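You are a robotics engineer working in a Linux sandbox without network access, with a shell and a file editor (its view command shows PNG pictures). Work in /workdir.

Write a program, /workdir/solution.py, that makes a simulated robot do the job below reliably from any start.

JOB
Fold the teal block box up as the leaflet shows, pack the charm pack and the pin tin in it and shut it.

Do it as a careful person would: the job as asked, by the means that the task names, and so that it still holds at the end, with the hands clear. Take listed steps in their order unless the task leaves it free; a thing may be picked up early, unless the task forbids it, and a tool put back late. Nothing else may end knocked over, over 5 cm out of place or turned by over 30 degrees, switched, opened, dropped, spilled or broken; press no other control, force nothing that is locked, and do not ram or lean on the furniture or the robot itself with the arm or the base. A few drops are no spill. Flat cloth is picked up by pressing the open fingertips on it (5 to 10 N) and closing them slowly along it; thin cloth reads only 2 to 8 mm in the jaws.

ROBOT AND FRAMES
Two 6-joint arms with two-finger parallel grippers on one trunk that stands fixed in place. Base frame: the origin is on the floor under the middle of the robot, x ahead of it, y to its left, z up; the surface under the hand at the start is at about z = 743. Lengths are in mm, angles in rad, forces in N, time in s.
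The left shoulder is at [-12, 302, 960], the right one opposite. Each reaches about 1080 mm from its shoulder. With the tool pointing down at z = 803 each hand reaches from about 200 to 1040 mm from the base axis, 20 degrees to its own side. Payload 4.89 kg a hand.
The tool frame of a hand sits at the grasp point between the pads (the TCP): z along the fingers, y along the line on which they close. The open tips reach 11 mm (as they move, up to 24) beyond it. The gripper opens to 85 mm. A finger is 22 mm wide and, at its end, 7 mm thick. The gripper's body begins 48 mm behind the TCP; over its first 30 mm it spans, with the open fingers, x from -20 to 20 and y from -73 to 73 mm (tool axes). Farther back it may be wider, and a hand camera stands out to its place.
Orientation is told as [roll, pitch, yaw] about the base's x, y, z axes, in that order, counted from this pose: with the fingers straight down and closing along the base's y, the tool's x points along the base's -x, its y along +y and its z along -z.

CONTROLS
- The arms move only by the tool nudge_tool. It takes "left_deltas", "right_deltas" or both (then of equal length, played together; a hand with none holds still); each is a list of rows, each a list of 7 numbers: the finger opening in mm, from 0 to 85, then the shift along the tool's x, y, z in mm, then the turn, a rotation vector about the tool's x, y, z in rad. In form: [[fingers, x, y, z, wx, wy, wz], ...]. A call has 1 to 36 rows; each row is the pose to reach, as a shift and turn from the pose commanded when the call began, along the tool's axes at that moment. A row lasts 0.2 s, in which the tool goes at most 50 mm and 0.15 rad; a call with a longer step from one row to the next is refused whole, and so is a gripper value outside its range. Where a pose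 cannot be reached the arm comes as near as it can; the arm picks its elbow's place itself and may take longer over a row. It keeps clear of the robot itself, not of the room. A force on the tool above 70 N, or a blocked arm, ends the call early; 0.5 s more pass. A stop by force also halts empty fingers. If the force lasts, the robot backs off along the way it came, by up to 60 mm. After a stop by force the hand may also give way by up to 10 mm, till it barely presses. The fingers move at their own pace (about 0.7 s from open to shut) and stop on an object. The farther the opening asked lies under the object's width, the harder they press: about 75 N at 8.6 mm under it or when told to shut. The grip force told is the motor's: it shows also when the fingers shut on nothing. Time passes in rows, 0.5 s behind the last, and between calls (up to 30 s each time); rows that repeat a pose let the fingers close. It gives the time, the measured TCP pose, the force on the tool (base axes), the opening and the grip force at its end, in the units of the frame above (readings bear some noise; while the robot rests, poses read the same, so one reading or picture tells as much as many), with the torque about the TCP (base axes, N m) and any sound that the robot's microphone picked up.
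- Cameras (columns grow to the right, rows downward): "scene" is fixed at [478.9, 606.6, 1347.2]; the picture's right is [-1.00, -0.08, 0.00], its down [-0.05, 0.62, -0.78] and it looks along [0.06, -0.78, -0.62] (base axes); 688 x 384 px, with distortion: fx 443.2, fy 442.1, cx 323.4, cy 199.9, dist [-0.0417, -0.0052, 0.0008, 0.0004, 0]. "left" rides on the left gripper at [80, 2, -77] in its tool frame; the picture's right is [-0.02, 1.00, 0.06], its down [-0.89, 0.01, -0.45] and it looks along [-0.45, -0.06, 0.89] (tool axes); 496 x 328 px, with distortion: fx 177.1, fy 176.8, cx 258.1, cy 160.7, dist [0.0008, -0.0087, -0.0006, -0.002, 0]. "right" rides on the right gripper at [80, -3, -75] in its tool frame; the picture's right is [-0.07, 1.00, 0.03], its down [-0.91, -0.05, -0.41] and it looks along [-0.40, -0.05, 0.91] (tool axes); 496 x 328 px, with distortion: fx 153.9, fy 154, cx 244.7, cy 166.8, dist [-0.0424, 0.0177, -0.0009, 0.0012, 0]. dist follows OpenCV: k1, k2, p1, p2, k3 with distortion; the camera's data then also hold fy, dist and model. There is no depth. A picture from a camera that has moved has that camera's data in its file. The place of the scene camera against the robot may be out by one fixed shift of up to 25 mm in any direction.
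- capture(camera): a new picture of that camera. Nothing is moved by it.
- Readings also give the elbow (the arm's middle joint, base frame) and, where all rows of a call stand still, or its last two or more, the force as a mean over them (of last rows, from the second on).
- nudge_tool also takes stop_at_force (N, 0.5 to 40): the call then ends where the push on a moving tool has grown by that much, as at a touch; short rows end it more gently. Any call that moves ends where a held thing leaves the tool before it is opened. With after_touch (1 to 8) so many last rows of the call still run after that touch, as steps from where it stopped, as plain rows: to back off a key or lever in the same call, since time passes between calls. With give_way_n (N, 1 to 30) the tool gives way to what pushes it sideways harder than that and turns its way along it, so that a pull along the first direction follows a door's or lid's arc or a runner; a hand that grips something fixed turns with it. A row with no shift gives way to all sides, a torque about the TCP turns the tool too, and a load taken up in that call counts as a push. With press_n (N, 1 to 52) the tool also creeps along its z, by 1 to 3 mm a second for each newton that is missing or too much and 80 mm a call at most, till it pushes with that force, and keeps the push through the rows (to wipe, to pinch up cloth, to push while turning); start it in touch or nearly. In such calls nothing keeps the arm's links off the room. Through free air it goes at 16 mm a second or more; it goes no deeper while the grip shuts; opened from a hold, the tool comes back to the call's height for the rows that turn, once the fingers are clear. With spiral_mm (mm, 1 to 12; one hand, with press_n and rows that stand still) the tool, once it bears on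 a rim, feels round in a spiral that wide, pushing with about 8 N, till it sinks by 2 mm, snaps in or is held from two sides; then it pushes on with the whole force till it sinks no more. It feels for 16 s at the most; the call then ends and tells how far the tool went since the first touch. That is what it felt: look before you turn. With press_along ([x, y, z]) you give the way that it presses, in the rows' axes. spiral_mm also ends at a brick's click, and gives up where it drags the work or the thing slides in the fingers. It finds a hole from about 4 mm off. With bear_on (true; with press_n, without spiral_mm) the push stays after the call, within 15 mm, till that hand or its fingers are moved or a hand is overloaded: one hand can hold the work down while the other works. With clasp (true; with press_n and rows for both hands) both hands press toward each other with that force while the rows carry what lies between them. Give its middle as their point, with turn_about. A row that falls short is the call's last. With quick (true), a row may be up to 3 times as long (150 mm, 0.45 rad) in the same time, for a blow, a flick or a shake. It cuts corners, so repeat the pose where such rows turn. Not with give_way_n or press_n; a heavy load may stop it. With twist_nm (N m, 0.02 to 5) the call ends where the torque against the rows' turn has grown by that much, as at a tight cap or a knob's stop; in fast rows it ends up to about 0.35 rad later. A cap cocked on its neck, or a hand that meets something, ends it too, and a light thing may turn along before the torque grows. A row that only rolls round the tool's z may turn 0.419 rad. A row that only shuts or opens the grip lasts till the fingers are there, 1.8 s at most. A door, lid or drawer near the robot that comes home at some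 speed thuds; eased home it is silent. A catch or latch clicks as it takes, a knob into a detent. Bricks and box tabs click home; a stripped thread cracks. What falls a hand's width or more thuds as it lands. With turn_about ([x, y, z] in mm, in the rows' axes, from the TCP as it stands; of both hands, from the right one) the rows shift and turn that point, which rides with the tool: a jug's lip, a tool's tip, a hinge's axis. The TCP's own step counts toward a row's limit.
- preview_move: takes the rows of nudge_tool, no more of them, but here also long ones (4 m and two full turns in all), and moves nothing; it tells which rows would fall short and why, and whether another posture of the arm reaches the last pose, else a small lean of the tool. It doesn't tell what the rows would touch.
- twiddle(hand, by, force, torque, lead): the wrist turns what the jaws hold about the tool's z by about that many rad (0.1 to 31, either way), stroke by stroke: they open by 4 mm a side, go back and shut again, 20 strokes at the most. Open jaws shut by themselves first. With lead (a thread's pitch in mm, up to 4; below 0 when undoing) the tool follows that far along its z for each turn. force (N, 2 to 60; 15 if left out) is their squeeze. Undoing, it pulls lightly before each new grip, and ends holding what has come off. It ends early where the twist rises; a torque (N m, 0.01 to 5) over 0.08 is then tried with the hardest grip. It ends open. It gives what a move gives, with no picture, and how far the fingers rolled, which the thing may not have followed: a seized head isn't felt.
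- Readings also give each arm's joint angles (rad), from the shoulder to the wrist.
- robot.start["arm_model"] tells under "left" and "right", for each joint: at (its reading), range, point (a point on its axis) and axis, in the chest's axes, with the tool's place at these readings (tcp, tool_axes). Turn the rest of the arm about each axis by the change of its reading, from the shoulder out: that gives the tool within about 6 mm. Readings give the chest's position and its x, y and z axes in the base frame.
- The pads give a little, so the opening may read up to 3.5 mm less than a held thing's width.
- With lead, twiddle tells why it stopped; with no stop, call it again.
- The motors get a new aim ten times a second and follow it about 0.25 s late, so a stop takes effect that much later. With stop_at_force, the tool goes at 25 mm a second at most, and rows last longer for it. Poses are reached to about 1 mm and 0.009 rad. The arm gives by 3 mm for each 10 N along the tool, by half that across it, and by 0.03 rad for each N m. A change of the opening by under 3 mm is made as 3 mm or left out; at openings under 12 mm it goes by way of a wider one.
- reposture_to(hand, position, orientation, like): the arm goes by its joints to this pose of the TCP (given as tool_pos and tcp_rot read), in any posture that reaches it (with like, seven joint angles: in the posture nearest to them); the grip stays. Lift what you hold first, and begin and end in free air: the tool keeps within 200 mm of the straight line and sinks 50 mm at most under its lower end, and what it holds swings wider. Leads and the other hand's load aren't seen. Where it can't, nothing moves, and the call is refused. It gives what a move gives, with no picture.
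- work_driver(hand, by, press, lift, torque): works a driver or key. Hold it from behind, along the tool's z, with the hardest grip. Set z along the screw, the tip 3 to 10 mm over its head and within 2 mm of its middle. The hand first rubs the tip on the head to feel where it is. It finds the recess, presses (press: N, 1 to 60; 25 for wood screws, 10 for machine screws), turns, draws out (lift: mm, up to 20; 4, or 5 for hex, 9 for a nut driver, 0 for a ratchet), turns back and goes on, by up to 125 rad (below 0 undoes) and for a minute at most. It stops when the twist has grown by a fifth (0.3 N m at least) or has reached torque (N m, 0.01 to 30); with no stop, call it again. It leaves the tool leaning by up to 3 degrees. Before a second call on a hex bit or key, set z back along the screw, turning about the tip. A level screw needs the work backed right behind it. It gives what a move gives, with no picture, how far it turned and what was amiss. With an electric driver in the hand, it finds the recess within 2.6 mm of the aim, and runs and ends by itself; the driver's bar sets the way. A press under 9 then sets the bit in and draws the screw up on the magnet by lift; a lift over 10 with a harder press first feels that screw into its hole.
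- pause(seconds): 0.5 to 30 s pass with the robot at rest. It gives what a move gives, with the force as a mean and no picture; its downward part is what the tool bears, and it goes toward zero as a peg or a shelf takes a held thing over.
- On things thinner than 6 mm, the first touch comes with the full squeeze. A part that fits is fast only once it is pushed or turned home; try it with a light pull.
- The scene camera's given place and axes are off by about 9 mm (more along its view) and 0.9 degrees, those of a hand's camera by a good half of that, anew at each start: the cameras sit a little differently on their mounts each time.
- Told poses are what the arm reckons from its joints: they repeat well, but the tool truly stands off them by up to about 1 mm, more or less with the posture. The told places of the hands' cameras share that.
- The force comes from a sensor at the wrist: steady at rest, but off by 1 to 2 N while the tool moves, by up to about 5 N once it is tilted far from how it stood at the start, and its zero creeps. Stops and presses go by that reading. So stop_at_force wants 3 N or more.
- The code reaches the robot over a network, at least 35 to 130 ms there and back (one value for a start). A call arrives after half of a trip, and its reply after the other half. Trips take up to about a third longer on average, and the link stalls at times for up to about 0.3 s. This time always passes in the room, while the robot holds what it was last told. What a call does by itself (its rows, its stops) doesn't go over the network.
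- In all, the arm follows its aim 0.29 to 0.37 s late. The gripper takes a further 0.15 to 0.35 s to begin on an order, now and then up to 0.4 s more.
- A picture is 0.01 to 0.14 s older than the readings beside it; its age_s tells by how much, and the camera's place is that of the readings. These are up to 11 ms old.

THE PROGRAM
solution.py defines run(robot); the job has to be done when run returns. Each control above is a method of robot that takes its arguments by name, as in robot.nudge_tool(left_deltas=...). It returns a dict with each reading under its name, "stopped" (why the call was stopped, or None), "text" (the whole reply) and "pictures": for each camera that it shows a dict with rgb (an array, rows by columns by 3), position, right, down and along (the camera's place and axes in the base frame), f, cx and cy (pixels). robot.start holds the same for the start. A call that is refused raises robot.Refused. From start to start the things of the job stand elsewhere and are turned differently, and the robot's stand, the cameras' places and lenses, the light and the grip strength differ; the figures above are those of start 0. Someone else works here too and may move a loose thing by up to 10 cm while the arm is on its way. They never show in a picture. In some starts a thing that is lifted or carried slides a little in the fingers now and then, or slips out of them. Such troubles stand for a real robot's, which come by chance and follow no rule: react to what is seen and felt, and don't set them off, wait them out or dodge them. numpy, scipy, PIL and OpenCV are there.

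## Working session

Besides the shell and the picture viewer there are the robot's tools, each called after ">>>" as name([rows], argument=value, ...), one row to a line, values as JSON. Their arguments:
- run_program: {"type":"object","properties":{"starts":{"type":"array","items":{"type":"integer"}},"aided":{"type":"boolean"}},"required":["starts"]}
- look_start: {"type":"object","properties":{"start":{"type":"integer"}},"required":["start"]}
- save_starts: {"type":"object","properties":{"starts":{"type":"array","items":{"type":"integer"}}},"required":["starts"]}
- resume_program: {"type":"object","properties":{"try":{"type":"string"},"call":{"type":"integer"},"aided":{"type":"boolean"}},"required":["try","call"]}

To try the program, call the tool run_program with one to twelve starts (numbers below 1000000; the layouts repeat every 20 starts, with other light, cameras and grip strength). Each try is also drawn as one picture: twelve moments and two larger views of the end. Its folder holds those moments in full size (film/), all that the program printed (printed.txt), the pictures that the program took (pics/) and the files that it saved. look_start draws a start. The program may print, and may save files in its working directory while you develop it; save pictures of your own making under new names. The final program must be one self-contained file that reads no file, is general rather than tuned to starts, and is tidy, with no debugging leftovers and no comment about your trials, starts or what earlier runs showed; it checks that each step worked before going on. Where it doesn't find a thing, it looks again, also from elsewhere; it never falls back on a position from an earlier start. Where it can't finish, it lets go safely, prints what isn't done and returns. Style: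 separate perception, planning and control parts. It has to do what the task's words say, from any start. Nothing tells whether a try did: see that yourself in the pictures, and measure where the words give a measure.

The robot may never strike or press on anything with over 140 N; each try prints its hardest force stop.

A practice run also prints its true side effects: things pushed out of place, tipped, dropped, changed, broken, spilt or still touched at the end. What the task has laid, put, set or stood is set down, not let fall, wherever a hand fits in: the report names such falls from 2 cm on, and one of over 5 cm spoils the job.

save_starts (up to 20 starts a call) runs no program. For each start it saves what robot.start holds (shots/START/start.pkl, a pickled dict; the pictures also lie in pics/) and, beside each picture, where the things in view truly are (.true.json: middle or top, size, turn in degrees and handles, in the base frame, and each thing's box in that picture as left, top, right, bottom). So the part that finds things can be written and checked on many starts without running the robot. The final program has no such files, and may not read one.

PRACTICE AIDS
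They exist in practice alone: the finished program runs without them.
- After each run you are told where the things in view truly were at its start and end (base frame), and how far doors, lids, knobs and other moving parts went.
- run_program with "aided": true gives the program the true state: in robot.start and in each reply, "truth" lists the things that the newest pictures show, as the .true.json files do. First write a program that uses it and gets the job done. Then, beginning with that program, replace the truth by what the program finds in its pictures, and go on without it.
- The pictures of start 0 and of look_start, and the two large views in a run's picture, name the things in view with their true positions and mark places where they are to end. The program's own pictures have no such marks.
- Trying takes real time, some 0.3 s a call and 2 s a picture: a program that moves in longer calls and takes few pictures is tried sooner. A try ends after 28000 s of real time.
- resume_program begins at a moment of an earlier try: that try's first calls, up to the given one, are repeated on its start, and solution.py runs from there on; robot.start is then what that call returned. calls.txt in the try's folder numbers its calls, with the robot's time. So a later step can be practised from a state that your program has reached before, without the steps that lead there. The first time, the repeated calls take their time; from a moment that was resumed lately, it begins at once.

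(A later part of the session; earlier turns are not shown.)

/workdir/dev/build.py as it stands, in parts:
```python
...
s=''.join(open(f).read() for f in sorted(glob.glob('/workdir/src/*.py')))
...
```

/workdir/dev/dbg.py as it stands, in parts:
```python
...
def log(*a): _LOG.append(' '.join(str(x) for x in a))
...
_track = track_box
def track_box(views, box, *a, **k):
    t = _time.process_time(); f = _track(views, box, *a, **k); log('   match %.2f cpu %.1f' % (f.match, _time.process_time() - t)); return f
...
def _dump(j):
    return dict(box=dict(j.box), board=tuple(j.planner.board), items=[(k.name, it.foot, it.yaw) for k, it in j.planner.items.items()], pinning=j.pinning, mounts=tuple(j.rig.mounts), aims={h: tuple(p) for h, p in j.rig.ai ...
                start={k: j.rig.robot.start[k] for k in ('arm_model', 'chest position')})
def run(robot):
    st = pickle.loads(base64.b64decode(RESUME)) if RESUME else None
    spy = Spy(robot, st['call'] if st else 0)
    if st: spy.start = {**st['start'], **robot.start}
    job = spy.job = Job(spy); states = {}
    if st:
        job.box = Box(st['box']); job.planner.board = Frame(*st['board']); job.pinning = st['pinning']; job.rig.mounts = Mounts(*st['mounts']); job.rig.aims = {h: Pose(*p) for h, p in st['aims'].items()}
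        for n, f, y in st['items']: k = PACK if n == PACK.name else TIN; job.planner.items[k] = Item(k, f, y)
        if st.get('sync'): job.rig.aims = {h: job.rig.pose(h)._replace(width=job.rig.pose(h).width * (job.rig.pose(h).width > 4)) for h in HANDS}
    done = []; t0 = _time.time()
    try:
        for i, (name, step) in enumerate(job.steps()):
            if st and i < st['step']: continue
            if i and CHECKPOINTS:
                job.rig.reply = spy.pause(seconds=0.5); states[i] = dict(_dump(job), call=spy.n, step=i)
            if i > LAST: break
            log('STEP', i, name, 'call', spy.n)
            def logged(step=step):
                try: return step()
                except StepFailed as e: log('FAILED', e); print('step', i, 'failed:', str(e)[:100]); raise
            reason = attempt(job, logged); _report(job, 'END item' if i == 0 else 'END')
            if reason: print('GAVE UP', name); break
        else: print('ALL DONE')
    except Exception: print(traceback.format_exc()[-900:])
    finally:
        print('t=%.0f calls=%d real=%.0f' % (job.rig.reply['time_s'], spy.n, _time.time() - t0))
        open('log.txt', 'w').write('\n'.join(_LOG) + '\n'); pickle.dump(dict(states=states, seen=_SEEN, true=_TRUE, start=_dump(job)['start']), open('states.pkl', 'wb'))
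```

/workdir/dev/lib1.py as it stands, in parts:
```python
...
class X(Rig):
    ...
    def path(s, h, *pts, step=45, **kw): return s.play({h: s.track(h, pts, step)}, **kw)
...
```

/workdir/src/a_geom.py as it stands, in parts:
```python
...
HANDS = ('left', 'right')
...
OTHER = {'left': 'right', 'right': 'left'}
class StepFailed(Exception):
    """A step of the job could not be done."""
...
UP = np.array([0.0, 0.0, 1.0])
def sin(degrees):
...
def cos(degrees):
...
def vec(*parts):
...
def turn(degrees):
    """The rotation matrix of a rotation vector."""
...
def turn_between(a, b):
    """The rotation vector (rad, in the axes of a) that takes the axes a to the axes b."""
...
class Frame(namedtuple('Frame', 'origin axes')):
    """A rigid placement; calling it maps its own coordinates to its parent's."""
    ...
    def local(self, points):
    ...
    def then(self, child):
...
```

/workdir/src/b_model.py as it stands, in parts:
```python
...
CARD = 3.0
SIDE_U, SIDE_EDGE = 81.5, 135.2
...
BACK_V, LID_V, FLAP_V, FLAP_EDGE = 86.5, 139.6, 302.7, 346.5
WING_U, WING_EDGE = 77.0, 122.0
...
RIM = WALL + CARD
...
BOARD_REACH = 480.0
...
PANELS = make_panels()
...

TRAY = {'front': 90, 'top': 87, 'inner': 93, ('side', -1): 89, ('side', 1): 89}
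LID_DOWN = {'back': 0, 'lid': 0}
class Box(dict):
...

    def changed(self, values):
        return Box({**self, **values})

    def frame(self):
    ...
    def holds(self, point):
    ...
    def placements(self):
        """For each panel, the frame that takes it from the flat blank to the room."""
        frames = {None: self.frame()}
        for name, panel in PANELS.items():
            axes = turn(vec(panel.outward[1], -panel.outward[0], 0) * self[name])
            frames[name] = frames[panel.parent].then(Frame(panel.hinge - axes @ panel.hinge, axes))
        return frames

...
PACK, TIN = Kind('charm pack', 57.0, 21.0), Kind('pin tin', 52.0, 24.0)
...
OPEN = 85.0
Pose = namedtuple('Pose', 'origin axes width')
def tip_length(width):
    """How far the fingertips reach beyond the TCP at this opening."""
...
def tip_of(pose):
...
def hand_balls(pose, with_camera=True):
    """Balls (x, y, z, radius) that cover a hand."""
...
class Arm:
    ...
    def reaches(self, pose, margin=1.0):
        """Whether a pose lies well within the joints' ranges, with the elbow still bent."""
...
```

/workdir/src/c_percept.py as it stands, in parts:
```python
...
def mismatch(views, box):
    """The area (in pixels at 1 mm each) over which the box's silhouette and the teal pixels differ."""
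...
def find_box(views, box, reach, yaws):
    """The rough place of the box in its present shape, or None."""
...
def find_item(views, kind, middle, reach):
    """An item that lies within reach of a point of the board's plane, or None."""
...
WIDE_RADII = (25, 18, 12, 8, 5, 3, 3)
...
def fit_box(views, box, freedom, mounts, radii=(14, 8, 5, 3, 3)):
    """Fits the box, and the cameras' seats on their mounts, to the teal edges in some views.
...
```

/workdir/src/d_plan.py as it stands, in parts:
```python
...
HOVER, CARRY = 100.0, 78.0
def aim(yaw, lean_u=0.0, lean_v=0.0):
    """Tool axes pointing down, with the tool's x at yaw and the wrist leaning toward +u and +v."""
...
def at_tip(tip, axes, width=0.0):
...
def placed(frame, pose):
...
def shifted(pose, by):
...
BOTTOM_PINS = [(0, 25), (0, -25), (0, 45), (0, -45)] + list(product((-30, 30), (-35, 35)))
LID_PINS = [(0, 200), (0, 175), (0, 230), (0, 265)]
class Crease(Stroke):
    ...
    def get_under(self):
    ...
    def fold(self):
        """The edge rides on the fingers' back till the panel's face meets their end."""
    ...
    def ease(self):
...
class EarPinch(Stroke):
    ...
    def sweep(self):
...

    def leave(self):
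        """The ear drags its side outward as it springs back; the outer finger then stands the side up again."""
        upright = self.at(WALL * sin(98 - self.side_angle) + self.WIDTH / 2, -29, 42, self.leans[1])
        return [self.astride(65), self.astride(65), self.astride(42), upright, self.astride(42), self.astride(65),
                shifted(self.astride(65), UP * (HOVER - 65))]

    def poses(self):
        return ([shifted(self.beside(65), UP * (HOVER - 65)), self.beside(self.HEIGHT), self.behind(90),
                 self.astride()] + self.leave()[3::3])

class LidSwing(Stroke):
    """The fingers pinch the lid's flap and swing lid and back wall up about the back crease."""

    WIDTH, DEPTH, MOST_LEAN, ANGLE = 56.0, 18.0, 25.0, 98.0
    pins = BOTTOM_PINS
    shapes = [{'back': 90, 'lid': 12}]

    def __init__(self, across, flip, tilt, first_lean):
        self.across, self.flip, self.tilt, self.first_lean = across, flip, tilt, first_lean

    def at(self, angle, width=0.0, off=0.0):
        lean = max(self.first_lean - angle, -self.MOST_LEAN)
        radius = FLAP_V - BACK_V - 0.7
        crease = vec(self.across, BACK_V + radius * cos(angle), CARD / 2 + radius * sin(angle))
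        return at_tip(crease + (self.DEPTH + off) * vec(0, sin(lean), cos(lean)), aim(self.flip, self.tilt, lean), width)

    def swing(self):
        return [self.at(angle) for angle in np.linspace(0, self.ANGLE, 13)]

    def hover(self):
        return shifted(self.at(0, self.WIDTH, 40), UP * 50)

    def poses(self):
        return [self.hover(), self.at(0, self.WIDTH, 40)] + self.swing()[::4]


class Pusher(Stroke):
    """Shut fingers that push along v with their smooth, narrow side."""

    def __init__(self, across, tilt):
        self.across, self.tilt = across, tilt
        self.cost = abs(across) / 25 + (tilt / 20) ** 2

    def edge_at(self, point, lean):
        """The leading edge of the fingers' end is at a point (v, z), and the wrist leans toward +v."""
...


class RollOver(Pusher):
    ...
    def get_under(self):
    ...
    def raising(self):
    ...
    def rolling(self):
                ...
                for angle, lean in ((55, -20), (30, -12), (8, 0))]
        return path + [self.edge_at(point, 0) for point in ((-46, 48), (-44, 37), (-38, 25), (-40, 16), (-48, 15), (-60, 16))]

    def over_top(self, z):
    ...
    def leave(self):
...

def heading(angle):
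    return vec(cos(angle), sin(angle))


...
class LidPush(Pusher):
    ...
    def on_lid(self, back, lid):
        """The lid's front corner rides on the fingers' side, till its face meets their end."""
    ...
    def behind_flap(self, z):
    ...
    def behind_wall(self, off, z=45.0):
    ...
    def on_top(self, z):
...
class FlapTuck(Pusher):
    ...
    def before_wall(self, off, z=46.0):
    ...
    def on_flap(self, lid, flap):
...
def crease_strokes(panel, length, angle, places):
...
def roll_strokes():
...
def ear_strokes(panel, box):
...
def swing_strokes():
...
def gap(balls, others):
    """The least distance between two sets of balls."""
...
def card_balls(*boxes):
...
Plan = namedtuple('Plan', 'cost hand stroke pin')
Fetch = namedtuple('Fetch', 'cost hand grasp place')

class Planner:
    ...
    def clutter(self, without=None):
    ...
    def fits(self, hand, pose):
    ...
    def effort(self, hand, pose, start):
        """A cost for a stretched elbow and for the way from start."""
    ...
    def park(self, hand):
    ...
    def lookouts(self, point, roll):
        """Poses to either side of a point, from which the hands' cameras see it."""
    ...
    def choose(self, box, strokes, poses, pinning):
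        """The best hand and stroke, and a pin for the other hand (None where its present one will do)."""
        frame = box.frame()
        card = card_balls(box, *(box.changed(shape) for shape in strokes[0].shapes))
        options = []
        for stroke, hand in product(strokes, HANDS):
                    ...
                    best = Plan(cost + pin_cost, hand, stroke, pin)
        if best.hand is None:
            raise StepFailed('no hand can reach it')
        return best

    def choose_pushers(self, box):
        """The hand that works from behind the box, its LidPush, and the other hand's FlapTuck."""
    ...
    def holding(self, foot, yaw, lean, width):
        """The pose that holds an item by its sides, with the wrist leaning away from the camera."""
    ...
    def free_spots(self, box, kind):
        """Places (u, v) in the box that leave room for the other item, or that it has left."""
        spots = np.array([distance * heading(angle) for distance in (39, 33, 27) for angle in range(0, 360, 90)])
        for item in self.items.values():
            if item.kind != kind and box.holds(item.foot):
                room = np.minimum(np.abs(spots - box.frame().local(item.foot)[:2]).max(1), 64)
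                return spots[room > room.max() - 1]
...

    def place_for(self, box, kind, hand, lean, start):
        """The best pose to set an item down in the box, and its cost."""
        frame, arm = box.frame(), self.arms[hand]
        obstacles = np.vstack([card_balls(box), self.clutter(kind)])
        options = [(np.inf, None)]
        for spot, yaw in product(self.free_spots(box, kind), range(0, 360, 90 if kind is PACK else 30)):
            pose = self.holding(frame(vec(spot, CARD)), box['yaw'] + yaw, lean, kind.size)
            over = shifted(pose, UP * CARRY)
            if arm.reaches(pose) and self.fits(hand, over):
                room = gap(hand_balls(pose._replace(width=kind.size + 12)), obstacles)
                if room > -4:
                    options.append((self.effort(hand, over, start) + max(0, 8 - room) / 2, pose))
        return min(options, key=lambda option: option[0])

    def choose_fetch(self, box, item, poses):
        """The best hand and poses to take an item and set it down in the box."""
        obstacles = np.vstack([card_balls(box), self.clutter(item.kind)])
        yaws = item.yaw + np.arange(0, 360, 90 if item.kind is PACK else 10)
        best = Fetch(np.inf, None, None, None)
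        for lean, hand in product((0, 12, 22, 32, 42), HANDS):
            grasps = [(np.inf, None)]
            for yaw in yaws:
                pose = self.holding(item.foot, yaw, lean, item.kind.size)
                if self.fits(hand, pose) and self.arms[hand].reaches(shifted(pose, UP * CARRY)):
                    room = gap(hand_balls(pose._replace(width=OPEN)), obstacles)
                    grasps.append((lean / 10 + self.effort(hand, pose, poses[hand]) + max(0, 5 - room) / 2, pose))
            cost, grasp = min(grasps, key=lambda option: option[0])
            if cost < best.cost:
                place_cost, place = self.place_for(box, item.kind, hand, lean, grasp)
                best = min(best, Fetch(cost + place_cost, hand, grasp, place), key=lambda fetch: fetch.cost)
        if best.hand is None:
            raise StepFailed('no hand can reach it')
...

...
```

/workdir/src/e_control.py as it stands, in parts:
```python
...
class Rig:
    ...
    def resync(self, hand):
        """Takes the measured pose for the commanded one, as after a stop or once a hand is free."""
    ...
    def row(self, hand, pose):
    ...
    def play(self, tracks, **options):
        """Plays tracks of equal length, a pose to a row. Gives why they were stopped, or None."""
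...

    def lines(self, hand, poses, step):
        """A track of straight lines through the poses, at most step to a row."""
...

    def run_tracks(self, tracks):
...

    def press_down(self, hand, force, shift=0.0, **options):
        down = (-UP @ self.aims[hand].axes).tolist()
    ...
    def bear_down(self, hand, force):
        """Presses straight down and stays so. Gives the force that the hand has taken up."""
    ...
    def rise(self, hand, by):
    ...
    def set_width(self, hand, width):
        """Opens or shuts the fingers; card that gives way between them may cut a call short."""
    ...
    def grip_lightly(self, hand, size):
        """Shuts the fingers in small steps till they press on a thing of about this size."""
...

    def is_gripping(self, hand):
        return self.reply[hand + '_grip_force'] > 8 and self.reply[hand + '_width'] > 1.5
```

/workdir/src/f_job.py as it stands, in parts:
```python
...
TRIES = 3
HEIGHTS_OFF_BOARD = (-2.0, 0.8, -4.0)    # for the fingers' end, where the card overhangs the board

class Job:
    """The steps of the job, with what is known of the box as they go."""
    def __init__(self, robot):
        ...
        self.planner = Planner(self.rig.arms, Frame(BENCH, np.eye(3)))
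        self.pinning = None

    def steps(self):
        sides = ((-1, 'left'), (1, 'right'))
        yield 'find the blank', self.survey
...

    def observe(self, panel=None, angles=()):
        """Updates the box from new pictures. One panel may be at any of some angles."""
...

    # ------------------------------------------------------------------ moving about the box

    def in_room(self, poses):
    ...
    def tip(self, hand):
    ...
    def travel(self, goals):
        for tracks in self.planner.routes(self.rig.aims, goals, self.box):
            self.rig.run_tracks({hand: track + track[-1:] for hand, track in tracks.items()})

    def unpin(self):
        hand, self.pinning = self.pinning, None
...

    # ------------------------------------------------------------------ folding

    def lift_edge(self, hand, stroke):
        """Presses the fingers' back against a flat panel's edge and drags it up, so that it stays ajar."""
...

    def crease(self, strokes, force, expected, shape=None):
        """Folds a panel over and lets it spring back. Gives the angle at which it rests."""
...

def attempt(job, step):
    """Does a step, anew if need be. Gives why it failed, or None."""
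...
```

```bash
cd /workdir && cat > dev/ed.py <<'E'
def sub(f, a, b, n=1):
    p='/workdir/src/'+f; s=open(p).read(); assert s.count(a)==n, (f, a, s.count(a)); open(p,'w').write(s.replace(a,b))
def between(f, a, b, new):
    p='/workdir/src/'+f; s=open(p).read(); assert s.count(a)==1, (f,a,s.count(a)); i=s.index(a); j=s.index(b,i+1) if b else len(s); open(p,'w').write(s[:i]+new+s[j:])
E
python3 - <<'E'
import sys; sys.path.insert(0,'dev')
from ed import *
M,P,L,C,J='b_model.py','c_percept.py','d_plan.py','e_control.py','f_job.py'
between(M,"TRAY = {","    def changed(",'''TRAY = {'front': 90, 'top': 87, 'inner': 92, ('side', -1): 90, ('side', 1): 90}


def folding(name, angle):
    """The turn of a panel about its crease."""
    _, hinge, outward, _ = PANELS[name]
    axes = turn(vec(outward[1], -outward[0], 0) * angle)
    return Frame(hinge - axes @ hinge, axes)


class Box(dict):
    """The state of the box: its place (x, y, z, yaw) and the angle of each panel's crease.

    While the lid is pinned to the board (on_lid), a bent back crease tips the tray up instead.
    """

    @classmethod
    def flat(cls, x, y, z, yaw):
        return cls({name: 0.0 for name in PANELS}, x=x, y=y, z=z, yaw=yaw, on_lid=False)

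''')
between(M,"        frames = {None: self.frame()}","        return frames",'''        frames = {None: self.frame().then(folding('back', -self['back'] * self['on_lid']))}
        for name, panel in PANELS.items():
            frames[name] = frames[panel.parent].then(folding(name, self[name]))
''')
between(P,"def track_box(",None,'''def track_box(views, box, mounts, shapes):
    """Fits a box that is about as expected, but may have been moved or have one of some other shapes."""
    def fitted(box, *radii):
        locked = TRAY if box['inner'] == TRAY['inner'] else {}
        loose = {name: 6.0 for name in PANELS if box[name] and name not in locked}
        return fit_box(views, box, {'x': 6.0, 'y': 6.0, 'yaw': 2.5, **loose}, mounts, *radii)

    fit = fitted(box)
    if fit.match < 0.7:
        found = find_box(views, box, 160, box['yaw'] + np.arange(-60, 61, 3)) or box
        fit = max(fit, fitted(found, WIDE_RADII), key=lambda fit: fit.match)
    if shapes:
        rival = min((place.changed(shape) for place, shape in product((box, fit.box), shapes)),
                    key=partial(mismatch, views))
        if mismatch(views, rival) < mismatch(views, fit.box) - 400:
            fit = fitted(rival)
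    return fit


''')
# planning
between(L,"    WIDTH, DEPTH, MOST_LEAN","class Pusher",'''    WIDTH, DEPTH, MOST_LEAN, ANGLE = 58.0, 25.0, 25.0, 98.0
    pins = BOTTOM_PINS
    shapes = [{'back': 90, 'lid': 12}]

    def __init__(self, across, flip, tilt, first_lean):
        self.across, self.flip, self.tilt, self.first_lean = across, flip, tilt, first_lean

    def at(self, angle, off=0.0):
        lean = max(self.first_lean - angle, -self.MOST_LEAN)
        radius = FLAP_V - BACK_V - 0.7
        crease = vec(self.across, BACK_V + radius * cos(angle), CARD / 2 + radius * sin(angle))
        return at_tip(crease + (self.DEPTH + off) * vec(0, sin(lean), cos(lean)), aim(self.flip, self.tilt, lean))

    def astride(self, off):
        return self.at(0, off)._replace(width=self.WIDTH)

    def swing(self):
        return [self.at(angle) for angle in np.linspace(0, self.ANGLE, 13)]

    def poses(self):
        return [shifted(self.astride(35), UP * 50), self.astride(35)] + self.swing()[::4]


''')
sub(L,"        return path + [self.edge_at(point, 0) for point in ((-46, 48), (-44, 37), (-38, 25), (-40, 16), (-48, 15), (-60, 16))]\n",
'''        path += [self.edge_at(point, 0) for point in ((-46, 48), (-44, 37), (-38, 25))]
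        return path + [self.edge_at((-40, 15), 5), self.inside(-12)]

    def inside(self, depth):
        """The fingers' end is so far into the foot of the inner wall, as that stands when it is home."""
        return self.edge_at((-57 - depth, 15), 9)
''')
between(L,"    def leave(self):\n        return [self.edge_at((-50","def heading",'''    def leave(self):
        return [self.inside(-9), self.edge_at((-48, RIM + 18), 0), self.over_top(RIM + 18)]

    def poses(self):
        return (self.opener.poses()[:2] + self.get_under()[:2] + self.raising()[1::3] + self.rolling()[2::3]
                + [self.inside(-12)])


''')
sub(L,"Fetch = namedtuple('Fetch', 'cost hand grasp place')","Fetch = namedtuple('Fetch', 'cost hand yaw lean')")
sub(L,"(39, 33, 27)","(34, 28)"); sub(L,".max(1), 64)",".max(1), 68)")
between(L,"    def choose_fetch(","        if best.hand is None:\n            raise StepFailed('no hand can reach it')\n        return best\n\n    def glide",'''    def choose_fetch(self, box, item, poses):
        """The best hand and hold to take an item and set it down in the box."""
        obstacles = np.vstack([card_balls(box), self.clutter(item.kind)])
        yaws = item.yaw + np.arange(0, 360, 90 if item.kind is PACK else 10)
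        best = Fetch(np.inf, None, None, None)
        for lean, hand in product((0, 12, 22, 32, 42), HANDS):
            grasps = [(np.inf, None, None)]
            for yaw in yaws:
                pose = self.holding(item.foot, yaw, lean, item.kind.size)
                if self.fits(hand, pose) and self.arms[hand].reaches(shifted(pose, UP * CARRY)):
                    room = gap(hand_balls(pose._replace(width=OPEN)), obstacles)
                    grasps.append((lean / 10 + self.effort(hand, pose, poses[hand]) + max(0, 5 - room) / 2, yaw, pose))
            cost, yaw, grasp = min(grasps, key=lambda option: option[0])
            if cost < best.cost:
                cost += self.place_for(box, item.kind, hand, lean, grasp)[0]
                best = min(best, Fetch(cost, hand, yaw, lean), key=lambda fetch: fetch.cost)
''')
sub(L,"        frame = box.frame()\n        card = card_balls(box, *(","        frame, box = box.frame(), box.changed({'on_lid': strokes[0].pins is LID_PINS})\n        card = card_balls(box, *(")
# control
between(C,"    def lines(","    def press_down(",'''    def lines(self, paths, step):
        """Tracks of straight lines through paths of equal length, at most step to a row."""
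        tracks = {hand: [self.aims[hand]] for hand in paths}
        for goals in zip(*paths.values()):
            legs = [(track, track[-1], goal.origin - track[-1].origin, turn_between(track[-1].axes, goal.axes), goal.width)
                    for track, goal in zip(tracks.values(), goals)]
            count = 1 + int(max(max(np.linalg.norm(shift) / step, np.linalg.norm(twist) / self.ROW_TURN)
                                for _, _, shift, twist, _ in legs))
            for track, start, shift, twist, width in legs:
                track += [Pose(start.origin + share * shift, start.axes @ turn(np.degrees(share * twist)), width)
                          for share in np.arange(1, count + 1) / count]
        return {hand: track[1:] for hand, track in tracks.items()}

    def move_hands(self, paths, step=45.0):
        stopped = self.play(self.lines(paths, step))
        if stopped:
            raise StepFailed(stopped)

    def move(self, hand, poses, step=40.0):
        self.move_hands({hand: poses}, step)

    def feel(self, hand, poses, force, step=5.0):
        """Moves slowly till the push on the hand has grown by force. Gives whether it has."""
        return bool(self.play(self.lines({hand: poses}, step), stop_at_force=force))

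''')
# job
sub(J,"            self.rig.run_tracks({","            self.rig.move_hands({")
between(J,"    def observe(","    # ------------------------------------------------------------------ moving",'''    def observe(self, expected=None, others=()):
        """Updates the box from new pictures. It should have the expected angles now, but may have others."""
        views = self.rig.views()
        self.box = self.box.changed(expected or {})
        fit = track_box(views, self.box, self.rig.mounts, others)
        if fit.match < 0.45:
            raise StepFailed('the box does not look as it should')
        self.box = fit.box
        return views

    def look_for(self, kind, views, middle, reach):
        self.planner.items.pop(kind, None)
        item = find_item(views, kind, middle, reach)
        if item:
            self.planner.items[kind] = item
        return item

    def locate(self, kind):
        """Where an item was last seen, or else where it is found from a few lookouts."""
        board = self.planner.board
        for along in (0, -220, 220):
            if kind not in self.planner.items:
                self.travel(self.planner.lookouts(board((0, along, 60)), 0))
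                self.look_for(kind, self.rig.views(), board.origin, BOARD_REACH)
        if kind not in self.planner.items:
            raise StepFailed(f'the {kind.name} is not seen')
        return self.planner.items[kind]

''')
between(J,"    def unpin(","    # ------------------------------------------------------------------ folding",'''    def approach(self, goals):
        """Brings the hands to poses in the box's frame. Gives whether the box has stayed in its place."""
        before = self.box.frame()
        self.travel({hand: placed(before, pose) for hand, pose in goals.items()})
        self.observe()
        return all(np.linalg.norm(self.box.frame()(pose.origin) - before(pose.origin)) < 15 for pose in goals.values())

    def get_ready(self, strokes):
        """Brings one hand over the start of the best stroke and pins the card with the other."""
        for _ in range(TRIES):
            _, hand, stroke, pin = self.planner.choose(self.box, strokes, self.rig.aims, self.pinning)
            if pin is None:
                self.travel({hand: self.in_room(stroke.poses())[0]})
                return hand, stroke
            self.unpin()
            if self.approach({hand: stroke.poses()[0], OTHER[hand]: shifted(pin, UP * HOVER)}):
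                self.pin(OTHER[hand], pin)
                return hand, stroke
        raise StepFailed('the box keeps moving')

    def pin(self, hand, pose):
        self.move(hand, [shifted(pose, UP * 3)], step=22)
        self.pinning, self.box['on_lid'] = hand, tip_of(pose)[1] > BACK_V
        if self.rig.bear_down(hand, 36) < 18:
            raise StepFailed('the card is not pinned')

    def unpin(self):
        hand, self.pinning, self.box['on_lid'] = self.pinning, None, False
        if hand:
            self.rig.rise(hand, HOVER + 15)

    def withdraw(self):
        """Sets down what the hands hold, and takes them up off the box."""
        self.pinning, self.box['on_lid'] = None, False
        for hand in HANDS:
            if self.rig.is_gripping(hand):
                self.rig.set_down(hand, 250)
            self.rig.rise(hand, max(10, HOVER + 10 - self.tip(hand)[2]))

''')
sub(C,"    def is_gripping(",'''    def set_down(self, hand, depth):
        """Lowers what a hand holds till it touches, and lets go of it."""
        self.feel(hand, [shifted(self.aims[hand], -UP * depth)], 4, step=3)
        self.set_width(hand, min(OPEN, self.pose(hand).width + 13))

    def is_gripping(''')
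between(J,"    def crease(","def attempt(",'''    def crease(self, strokes, force, expected):
        """Folds a panel over and lets it spring back. Gives the angle at which it rests."""
        hand, stroke = self.get_ready(strokes)
        if self.box[stroke.panel] < 20:
            self.lift_edge(hand, stroke)
        self.move(hand, stroke.get_under(), step=25)
        self.move(hand, stroke.fold(), step=12)
        if force:
            self.rig.press_down(hand, force)
        self.move(hand, stroke.ease() + stroke.poses()[:1] * 2)
        self.rig.resync(hand)
        self.observe(expected, [{stroke.panel: angle} for angle in range(0, 101, 10)])
        return self.box[stroke.panel]

    def fold_side(self, su):
        strokes = crease_strokes(('side', su), SIDE_EDGE - SIDE_U, 168, (-42, 42, -65, 65))
        if self.crease(strokes, 40, {('side', su): 85, ('ear', su, 1): -36, ('ear', su, -1): -36}) < 68:
            raise StepFailed('the side does not stand up')

    def fold_wing(self, su):
        if self.crease(crease_strokes(('wing', su), WING_EDGE - WING_U, 185, (255, 215)), 14, {('wing', su): 95}) < 80:
            raise StepFailed('the wing does not stand up')

    def fold_flap(self, angle, rest):
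        if self.crease(crease_strokes('flap', FLAP_EDGE - FLAP_V, angle, (0, -35, 35)), 0, {'flap': rest}) < 0.7 * rest:
            raise StepFailed('the flap does not stand up')

    def fold_ear(self, panel):
        hand, stroke = self.get_ready(ear_strokes(panel, self.box))
        self.move(hand, stroke.sweep(), step=25)
        self.rig.set_width(hand, stroke.GAP)
        self.rig.set_width(hand, stroke.WIDTH)
        self.move(hand, stroke.leave() + stroke.leave()[-1:], step=20)
        self.observe({panel: 90}, [{panel: angle} for angle in range(-40, 91, 10)])
        if self.box[panel] < 60:
            raise StepFailed('the ear still stands out')

    def roll_front_wall(self):
        hand, stroke = self.get_ready(roll_strokes())
        if self.box['inner'] < 80:
            self.lift_edge(hand, stroke.opener)
            self.move(hand, stroke.get_under(), step=25)
            self.move(hand, stroke.raising(), step=14)
            self.rig.sounds = ''
            self.move(hand, stroke.rolling(), step=8)
        for depth, force in ((8, 26), (12, 38), (16, 50)):
            self.move(hand, [stroke.inside(depth)], step=5)
            self.move(hand, stroke.leave() + [stroke.over_top(RIM + 5)], step=20)
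            self.rig.press_down(hand, force)
            self.rig.rise(hand, HOVER - RIM + 10)
            if 'click' in self.rig.sounds:
                self.observe(TRAY)
                return
            self.move(hand, stroke.leave()[1::-1], step=20)
        raise StepFailed('the tabs do not click home')

    def fold_back_wall(self):
        """Swings the back wall up by the lid's flap, and lays the lid down again for its wings."""
        if self.box['flap'] < 20:
            self.fold_flap(56, 28)
        hand, stroke = self.get_ready(swing_strokes())
        self.move(hand, [stroke.astride(35), stroke.astride(0)], step=20)
        self.rig.set_width(hand, 0.0)
        if not self.rig.is_gripping(hand):
            raise StepFailed('the flap is not between the fingers')
        self.move(hand, stroke.swing(), step=32)
        self.move(hand, stroke.swing()[::-1], step=32)
        self.rig.set_width(hand, stroke.WIDTH)
        self.move(hand, [stroke.astride(35), shifted(stroke.astride(35), UP * 80)], step=25)
        self.observe({'back': 7, 'flap': 35}, [{'back': angle} for angle in range(1, 50, 6)])

    # ------------------------------------------------------------------ packing

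    def pack_next(self):
        """Packs the item that is harder to reach, since it has the lesser choice of places in the box."""
        self.unpin()
        items = [self.locate(kind) for kind in (PACK, TIN) if kind not in self.packed]
        kind = max(items, key=lambda item: self.planner.choose_fetch(self.box, item, self.rig.aims).cost).kind
        hand, lean, grasp = self.reach_for(kind)
        self.pick_up(hand, kind, grasp)
        self.put_in(hand, kind, lean)
        self.packed.append(kind)

    def reach_for(self, kind):
        """Brings an open hand over an item. Gives the hand, its lean and the pose for the grasp."""
        for _ in range(TRIES):
            item = self.locate(kind)
            _, hand, yaw, lean = self.planner.choose_fetch(self.box, item, self.rig.aims)
            grasp = self.planner.holding(item.foot, yaw, lean, kind.size)
            self.travel({hand: shifted(grasp, UP * CARRY)._replace(width=OPEN), OTHER[hand]: self.planner.park(OTHER[hand])})
            seen = self.look_for(kind, self.rig.views(), item.foot, 140)
            if seen and np.linalg.norm(seen.foot - item.foot) < 12:
                yaw += (seen.yaw - item.yaw + 45) % 90 - 45
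                return hand, lean, self.planner.holding(seen.foot, yaw, lean, kind.size)._replace(width=OPEN)
        raise StepFailed(f'the {kind.name} keeps moving')

    def pick_up(self, hand, kind, grasp):
        self.rig.move(hand, [shifted(grasp, UP * 28)] * 2, step=25)
        self.rig.feel(hand, [shifted(grasp, UP * -22)], 4, step=4)
        if self.rig.aims[hand].origin[2] > grasp.origin[2]:
            raise StepFailed(f'the fingers do not get down beside the {kind.name}')
        self.rig.rise(hand, tip_length(kind.size) - tip_length(OPEN) + 4)
        self.rig.grip_lightly(hand, kind.size)
        self.rig.move(hand, [shifted(self.rig.aims[hand], UP * CARRY)], step=20)
        if not self.rig.is_gripping(hand):
            raise StepFailed(f'the {kind.name} is not in the fingers')

    def put_in(self, hand, kind, lean):
        for _ in range(TRIES):
            place = self.planner.place_for(self.box, kind, hand, lean, self.rig.aims[hand])[1]
            if place and self.approach({hand: shifted(place, UP * CARRY)._replace(width=self.rig.aims[hand].width)}):
                break
        else:
            raise StepFailed('the hand does not get over the box')
        self.move(hand, [shifted(place, UP * 18)._replace(width=self.rig.aims[hand].width)] * 2, step=15)
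        self.rig.set_down(hand, 30)
        self.rig.rise(hand, CARRY + 20)
        seen = self.look_for(kind, self.observe(), self.box.frame()(UP * CARD), 160)
        if not (seen and self.box.holds(seen.foot)):
            raise StepFailed(f'the {kind.name} is not seen in the box')

    # ------------------------------------------------------------------ shutting

    def shut(self):
        for _ in range(TRIES):
            rear, push, tuck = self.planner.choose_pushers(self.box)
            fore = OTHER[rear]
            if self.approach({rear: push.poses()[0], fore: tuck.poses()[0]}):
                break
        else:
            raise StepFailed('the box keeps moving')
        self.bring_lid_over(rear, push, fore, tuck)
        self.tuck_flap_in(rear, push, fore, tuck)
        self.feel(rear, [push.on_top(RIM - 9)], 10, step=4)
        self.rig.rise(rear, HOVER)
        self.travel(self.planner.lookouts(self.box.frame().origin, 0))
        self.observe({'back': 88, 'lid': 94, 'flap': 88}, OPEN_LIDS)
        if self.box['back'] + self.box['lid'] < 176:
            raise StepFailed('the lid does not stay down')

    def bring_lid_over(self, rear, push, fore, tuck):
        self.move(fore, [tuck.before_wall(12), tuck.before_wall(1)], step=20)
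        self.move(rear, [push.behind_flap(45), push.behind_flap(6)], step=25)
        self.move(rear, [push.on_lid(*angles) for angles in push.ARC], step=18)
        self.move(fore, [tuck.before_wall(42), tuck.before_wall(42, 110)])
        self.move(rear, [push.on_lid(90, 60), push.on_lid(90, push.AJAR)], step=8)
        self.observe({'back': 90, 'lid': push.AJAR}, OPEN_LIDS)
        if self.box['back'] + self.box['lid'] < 150:
            raise StepFailed('the lid has not come over')

    def tuck_flap_in(self, rear, push, fore, tuck):
        self.move(fore, [tuck.on_flap(push.AJAR - 3, 45), tuck.on_flap(push.AJAR, 64)], step=8)
        self.move(rear, [push.on_lid(90, 55), push.behind_wall(35, 100), push.behind_wall(35), push.behind_wall(10)])
        self.move(rear, [push.behind_wall(0)], step=5)
        self.move(fore, [tuck.on_flap(*angles) for angles in tuck.ROLL], step=3)
        self.move(rear, [push.behind_wall(14)], step=4)
        self.move(rear, [push.behind_wall(24, 110), push.on_top(110), push.on_top(95)])
        self.move(rear, [push.on_top(81)], step=4)
        self.move(fore, [tuck.before_wall(42, 72)], step=10)


''')
sub(J,"        self.pinning = None\n\n    def steps","        self.pinning = None\n        self.packed = []\n\n    def steps")
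sub(J,"HEIGHTS_OFF_BOARD = ","OPEN_LIDS = ([{'back': back, 'lid': lid, 'flap': 55} for back, lid in product(range(8, 70, 12), range(1, 50, 12))]\n             + [{'back': 85, 'lid': lid} for lid in range(55, 90, 8)])\nHEIGHTS_OFF_BOARD = ")
between(L,"    def place_for(","    def choose_fetch(",'''    def place_for(self, box, kind, hand, lean, start):
        """The cost of the best pose to set an item down in the box, and that pose in the box's frame."""
        obstacles = np.vstack([card_balls(box), self.clutter(kind)])
        options = [(np.inf, None)]
        for spot, yaw in product(self.free_spots(box, kind), range(0, 360, 90 if kind is PACK else 30)):
            place = self.holding(vec(spot, CARD), yaw, lean, kind.size)
            pose = placed(box.frame(), place)
            over = shifted(pose, UP * CARRY)
            if self.arms[hand].reaches(pose) and self.fits(hand, over):
                room = gap(hand_balls(pose._replace(width=kind.size + 12)), obstacles)
                if room > -4:
                    options.append((self.effort(hand, over, start) + max(0, 8 - room) / 2 + abs(spot[0]) / 100, place))
        return min(options, key=lambda option: option[0])

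''')
E
sed -i "s/job.box = Box(st\['box'\]);/job.box = Box({'on_lid': False, **st['box']}); job.packed = [k for k in (PACK, TIN) if k.name in st.get('packed', ())];/; s/pinning=j.pinning,/pinning=j.pinning, packed=[k.name for k in j.packed],/; s/'END item' if i == 0/'END item' if i in (0, 12, 13)/" dev/dbg.py
cat >> dev/dbg.py <<'E'
_look = Job.look_for
def _lk(self, kind, *a):
    it = _look(self, kind, *a); T = self.rig.robot.T.get(kind.name)
    log('   ITEM', kind.name, *([self.box.frame().local(it.foot), 'err', it.foot[:2] - T['centre'][:2], (it.yaw - T['yaw'] + 45) % 90 - 45] if it and T else [it and it.foot])); return it
Job.look_for = _lk
E
cat > dev/lg.sh <<'E'
#!/bin/bash
# lg.sh [run prefix] [from step] [to step]
d=$(ls -d /workdir/runs/$1* | tail -1); awk -v a=${2:-0} -v b=${3:-99} '/^STEP/{s=$2} s>=a&&s<=b' $d/log.txt | sed -E 's/ +/ /g; s/\[ /[/g; s/ \]/]/g; s/ lag[0-4]\.[0-9]//g; s/row [0-9]+ \((left|right) hand\): //' | python3 -c "
import sys,re
for l in sys.stdin:
    if re.match(r' \d+ t',l): l=re.sub(r'\[[^\]]*\]',lambda m:'['+' '.join(str(round(float(x))) for x in m.group(0)[1:-1].split())+']',l); l=re.sub(r' F \[-?[01] -?[01] -?[01]\]','',l); l=re.sub(r' t\d+','',l,1)
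    print(l.rstrip()[:170])"
E
chmod +x dev/lg.sh; python3 dev/build.py from=041:8
```

```text
resume 041_start2 call 172
```

>>> resume_program(try="041_start2", call=172, aided=true)

```text
start 2: the program ran to its end; ended at 485 s after 176 calls; force stops 0; side effects: none; picture: runs/042_start2/film.png
truly, at the start (base frame, mm): teal block box middle [627.0, 39.0, 746.0], turned 6.0 degrees; charm pack middle [602.0, -243.0, 754.0], turned -57.0 degrees; teal block box inside top [627.0, 41.0, 748.0], turned 6.0 degrees; pin tin middle [761.0, -264.0, 756.0], turned 27.0 degrees; teal block box left back ear middle [507.0, 139.0, 746.0], turned to 0.0 degrees (shut 90.0, open 0.0); teal block box back wall middle [614.0, 152.0, 746.0], turned to -0.0 degrees (shut 90.0, open 0.0); teal block box left side middle [520.0, 27.0, 746.0], turned to -0.0 degrees (shut 90.0, open 0.0); teal block box left lid wing middle [505.0, 252.0, 746.0], turned to 0.0 degrees (shut 90.0, open 0.0); teal block box lid middle [602.0, 259.0, 746.0], turned to 0.0 degrees (shut 90.0, open 0.0); purple-edged project board middle [629.0, 41.0, 740.0], turned -85.0 degrees; teal block box right back ear middle [722.0, 163.0, 746.0], turned to 0.0 degrees (shut 90.0, open 0.0); teal block box right lid wing middle [699.0, 274.0, 746.0], turned to 0.0 degrees (shut 90.0, open 0.0); teal block box right side middle [735.0, 52.0, 746.0], turned to -0.0 degrees (shut 90.0, open 0.0); teal block box left front ear middle [532.0, -84.0, 746.0], turned to -0.0 degrees (shut 90.0, open 0.0); teal block box lid flap middle [591.0, 362.0, 746.0], turned to 0.0 degrees (shut 90.0, open 0.0); teal block box front wall middle [640.0, -73.0, 746.0], turned to -0.0 degrees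 (shut 90.0, open 0.0)
truly, at the end (base frame, mm): teal block box middle [629.0, 46.0, 746.0], turned 6.0 degrees; teal block box wall top middle [638.0, -37.0, 799.0], turned to 86.8 degrees (shut 90.0, open 0.0); teal block box back wall middle [620.0, 133.0, 773.0], turned to 87.8 degrees (shut 90.0, open 0.0); teal block box left back ear middle [569.0, 123.0, 773.0], turned to 89.5 degrees (shut 90.0, open 0.0); teal block box front wall middle [638.0, -41.0, 773.0], turned to 89.5 degrees (shut 90.0, open 0.0); teal block box left front ear middle [586.0, -43.0, 773.0], turned to 89.6 degrees (shut 90.0, open 0.0); teal block box inner wall middle [638.0, -34.0, 773.0], turned to 92.5 degrees (shut 90.0, open 0.0); teal block box lid flap middle [637.0, -29.0, 770.0], turned to 85.2 degrees (shut 90.0, open 0.0); teal block box lid middle [629.0, 53.0, 796.0], turned to 94.5 degrees (shut 90.0, open 0.0); teal block box left lid wing middle [555.0, 42.0, 775.0], turned to 96.4 degrees (shut 90.0, open 0.0); teal block box left side middle [548.0, 37.0, 773.0], turned to 89.9 degrees (shut 90.0, open 0.0); teal block box right side middle [711.0, 54.0, 773.0], turned to 89.9 degrees (shut 90.0, open 0.0); purple-edged project board middle [630.0, 41.0, 740.0], turned -85.0 degrees; block box leaflet middle [921.0, 97.0, 868.0], turned -86.0 degrees
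truly, parts that move: teal block box left back ear turns from 90 (shut) to 0 (open) degrees: 0 at the start, 0 to 90.1 on the way, 89.5 at the end; teal block box back wall turns from 90 (shut) to 0 (open) degrees: -0 at the start, -0.1 to 90.5 on the way, 87.8 at the end; teal block box left side turns from 90 (shut) to 0 (open) degrees: -0 at the start, -0 to 90 on the way, 89.9 at the end; teal block box left lid wing turns from 90 (shut) to 0 (open) degrees: 0 at the start, 0 to 172 on the way, 96.4 at the end; teal block box lid turns from 90 (shut) to 0 (open) degrees: 0 at the start, -0.4 to 94.5 on the way, 94.5 at the end; teal block box right back ear turns from 90 (shut) to 0 (open) degrees: 0 at the start, 0 to 97.7 on the way, 97.4 at the end; teal block box right lid wing turns from 90 (shut) to 0 (open) degrees: 0 at the start, 0 to 172 on the way, 96.5 at the end; teal block box right side turns from 90 (shut) to 0 (open) degrees: -0 at the start, -0 to 90 on the way, 89.9 at the end
ALL DONE
t=484 calls=348 real=365
```

```bash
cd /workdir && dev/lg.sh "" 8 11 | grep -v "^ [0-9]* [lr][0-9]* \[[-0-9 ]*\]$" | grep "STEP\|FAIL\|END\|match\|=" ; dev/lg.sh "" 12 | head -90
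```

```text
STEP 8 fold up the back wall call 173
 174 l4 [-2 25 106] lag16.0 F [2 0 0] fw=90 wt=87 iw=92 ls=90 lbe=89 rs=90 rbe=98
 match 0.94 cpu 0.2
 186 l2 [0 340 30] F [-2 13 7] lf=42
 187 l1 [0 363 35] lf=16
 189 l5 [1 341 28] lag6.5 F [-4 13 12] lf=55
 190 l4 [0 358 100] F [2 0 0] lf=24
 match 0.98 cpu 0.3
 match 0.87 cpu 0.2
 199 r5 [1 -25 8] lfe=90
 203 l1 [0 319 22] F [4 3 1] w2.8/0 g70 lf=50
 204 l21 [0 46 239] F [9 2 0] w2.8/0 g69 bw=87 l=15 lf=14
 205 l21 [-1 321 23] F [3 7 4] w3.1/0 g70 bw=0 l=-0 lf=50
 206 l1 [-1 323 26] F [2 0 1] w58.0/58 g0 lf=25
 match 0.89 cpu 0.3
END err [-1.2 0.7 -1.1] -0.1 wt 77/87 rbe 94/98
STEP 9 fold the left wing of the lid call 211
 match 0.99 cpu 0.2
 224 l2 [-116 255 28] F [-13 0 4] llw=39
 225 l1 [-138 255 34] llw=15
 227 l18 [-46 255 7] lag7.0 F [-3 1 19] llw=172
 229 l15 [-133 254 95] lag5.1 llw=97
 match 0.97 cpu 0.3
END err [-0.2 -0.1 -1.1] -0.5 wt 78/87
STEP 10 fold the right wing of the lid call 233
 234 r4 [-3 174 101] lag19.4 F [0 0 -2] bw=2
 match 0.94 cpu 0.2
 247 l2 [115 255 31] F [11 -2 2] rlw=44 tilt2
 248 l1 [138 255 34] rlw=17 tilt2
 250 l18 [47 255 7] lag7.4 F [-3 2 17] rlw=172 tilt2
 252 l15 [133 255 94] lag6.3 rlw=97 tilt2
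 match 0.96 cpu 0.3
END err [-2.6 -0.3 -1.1] -0.7
STEP 11 fold the flap of the lid call 256
 259 l10 [0 304 35] F [0 3 0] lf=106 tilt2
 260 l8 [0 357 100] lf=53 tilt2
 match 0.91 cpu 0.3
END err [-1.3 0.4 -1.1] -0.4
STEP 12 pack the first of the two items call 264
 265 r4 [-1 174 98] lag21.8
 266 l14 [-17 165 214] r14 [-25 -164 217]
 ITEM charm pack [-55.9 -279.2 0.] err [-1. -1.] 1.0
 270 l2 [-17 165 214] r2 [-25 -164 217]
 ITEM pin tin [104. -318.8 0.] err [3. -3.5] -27.0
 274 l8 [-125 312 234] r8 [106 -319 96] w85.0/85 g0
 ITEM pin tin [104.2 -316.4 0.] err [3. -1.] -27.0
 278 r4 [107 -316 45] w85.0/85 g0
 279 r13 [107 -316 0] lag8.2 w85.0/85 g0 FELT
 280 r2 [107 -316 14] w85.0/85 g0
 281 r1 [107 -315 4] w59.2/59 g0
 282 r1 [107 -315 4] w56.4/56 g0
 283 r1 [107 -315 3] w53.3/53 g0
 284 r1 [107 -316 3] w50.5/50 g0
 285 r1 [107 -316 3] w49.9/47 g16
 286 r4 [106 -316 81] w49.9/47 g16
 287 r11 [0 34 86] F [0 1 -2] w49.9/47 g16
 match 0.91 cpu 0.2
 OBS 290 err [1.6 0.1 -1.1] 0.4 wt 78/87 llw 101/97 lfe 85/90
 291 r6 [0 34 26] F [0 1 -2] w49.9/47 g15
 292 r11 [-1 34 8] lag12.7 w49.9/47 g16 FELT
 293 r1 [-1 34 11] w62.9/63 g0
 294 r4 [0 34 109] w62.9/63 g0
 match 0.91 cpu 0.2
 OBS 297 err [1.1 0.4 -1.1] 0.3 wt 78/87 lfe 84/90
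 ITEM pin tin [-1.8 33.9 3.] err [3.6 -0.2] -33.0
END item err [1.1 0.4 -1.1] 0.3 wt 78/87 lfe 84/90 cha [-1. -1.] pin [3.6 -0.2]
STEP 13 pack the second item call 298
 299 l10 [-124 313 234] r10 [-61 -279 92] w84.9/85 g0
 ITEM charm pack [-60.8 -278.3 0.] err [-1. -1.] 1.0
 303 r4 [-61 -278 42] w84.9/85 g0
 304 r13 [-61 -278 0] lag8.4 w84.9/85 g0 FELT
 305 r2 [-61 -278 13] w84.9/85 g0
 306 r1 [-61 -278 6] w63.9/64 g0
 307 r1 [-61 -278 5] w60.8/61 g0
 308 r1 [-61 -278 4] w58.0/58 g0
 309 r1 [-61 -278 5] w56.7/55 g9
 310 r4 [-61 -278 82] w56.7/55 g9
 311 r11 [0 -34 85] w56.7/55 g9
 match 0.92 cpu 0.2
 OBS 314 err [0.5 -0.1 -1.1] 0.1 fw 86/90 wt 78/87 llw 107/97
 315 r6 [0 -34 26] w56.7/55 g8
 316 r11 [0 -34 8] lag11.7 w56.7/55 g8 FELT
 317 r1 [0 -34 11] w70.1/70 g0
 318 r4 [0 -35 109] w70.1/70 g0
 match 0.91 cpu 0.2
 OBS 321 err [0.5 -0. -1.1] 0.1 fw 86/90 wt 79/87 llw 110/97 lbe 92/88 rbe 102/98
 ITEM charm pack [-1.2 -34.6 3.] err [-1. -0.7] -1.0
END item err [0.5 -0. -1.1] 0.1 fw 86/90 wt 79/87 llw 110/97 lbe 92/88 rbe 102/98 pin [3.6 -0.2] cha [-1. -0.7]
STEP 14 shut the box call 322
 323 l31 [1 357 134] r31 [0 -109 95]
 match 0.78 cpu 0.2
 OBS 326 err [-0.7 0.4 -1.1] 0.2 wt 79/87 lbe 92/88 rbe 102/98
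 327 r4 [0 -98 40] F [0 -1 -2]
 328 l6 [1 340 4] F [-1 4 12]
 329 l27 [3 -6 136] bw=90 l=50
 330 r4 [0 -140 105]
 331 l6 [3 -29 98] F [1 0 2] l=70
 match 0.91 cpu 0.5
 OBS 334 err [0.4 0.5 -1.1] -0.4 wt 79/87
 335 r8 [0 -99 87] lf=58
 336 l8 [2 109 41] l=72
 337 l2 [3 99 41] F [2 0 0]
 338 r14 [0 -80 60] F [0 -2 0] bw=88 l=79 lf=106
 339 l4 [2 113 42] lf=92
 340 l7 [2 -23 89]
 341 l4 [3 -23 76] F [2 -1 3] l=84
 342 r6 [1 -139 66]
 343 l9 [3 -22 55] lag12.3 F [1 -1 3] l=94 lf=85 FELT
 344 l4 [3 -22 155] F [2 0 1]
 345 l16 [-16 165 156] r16 [-23 -165 156]
 match 0.83 cpu 0.5
 OBS 348 err [8.1 -0.8 -1.1] 0.2 wt 80/87 ls 85/90 llw 100/96 lbe 82/90 lfe 83/90 rs 101/90
END err [8.1 -0.8 -1.1] 0.2 wt 80/87 ls 85/90 llw 100/96 lbe 82/90 lfe 83/90 rs 101/90<string>:4: DeprecationWarning: 'count' is passed as positional argument
<string>:4: DeprecationWarning: 'count' is passed as positional argument
```

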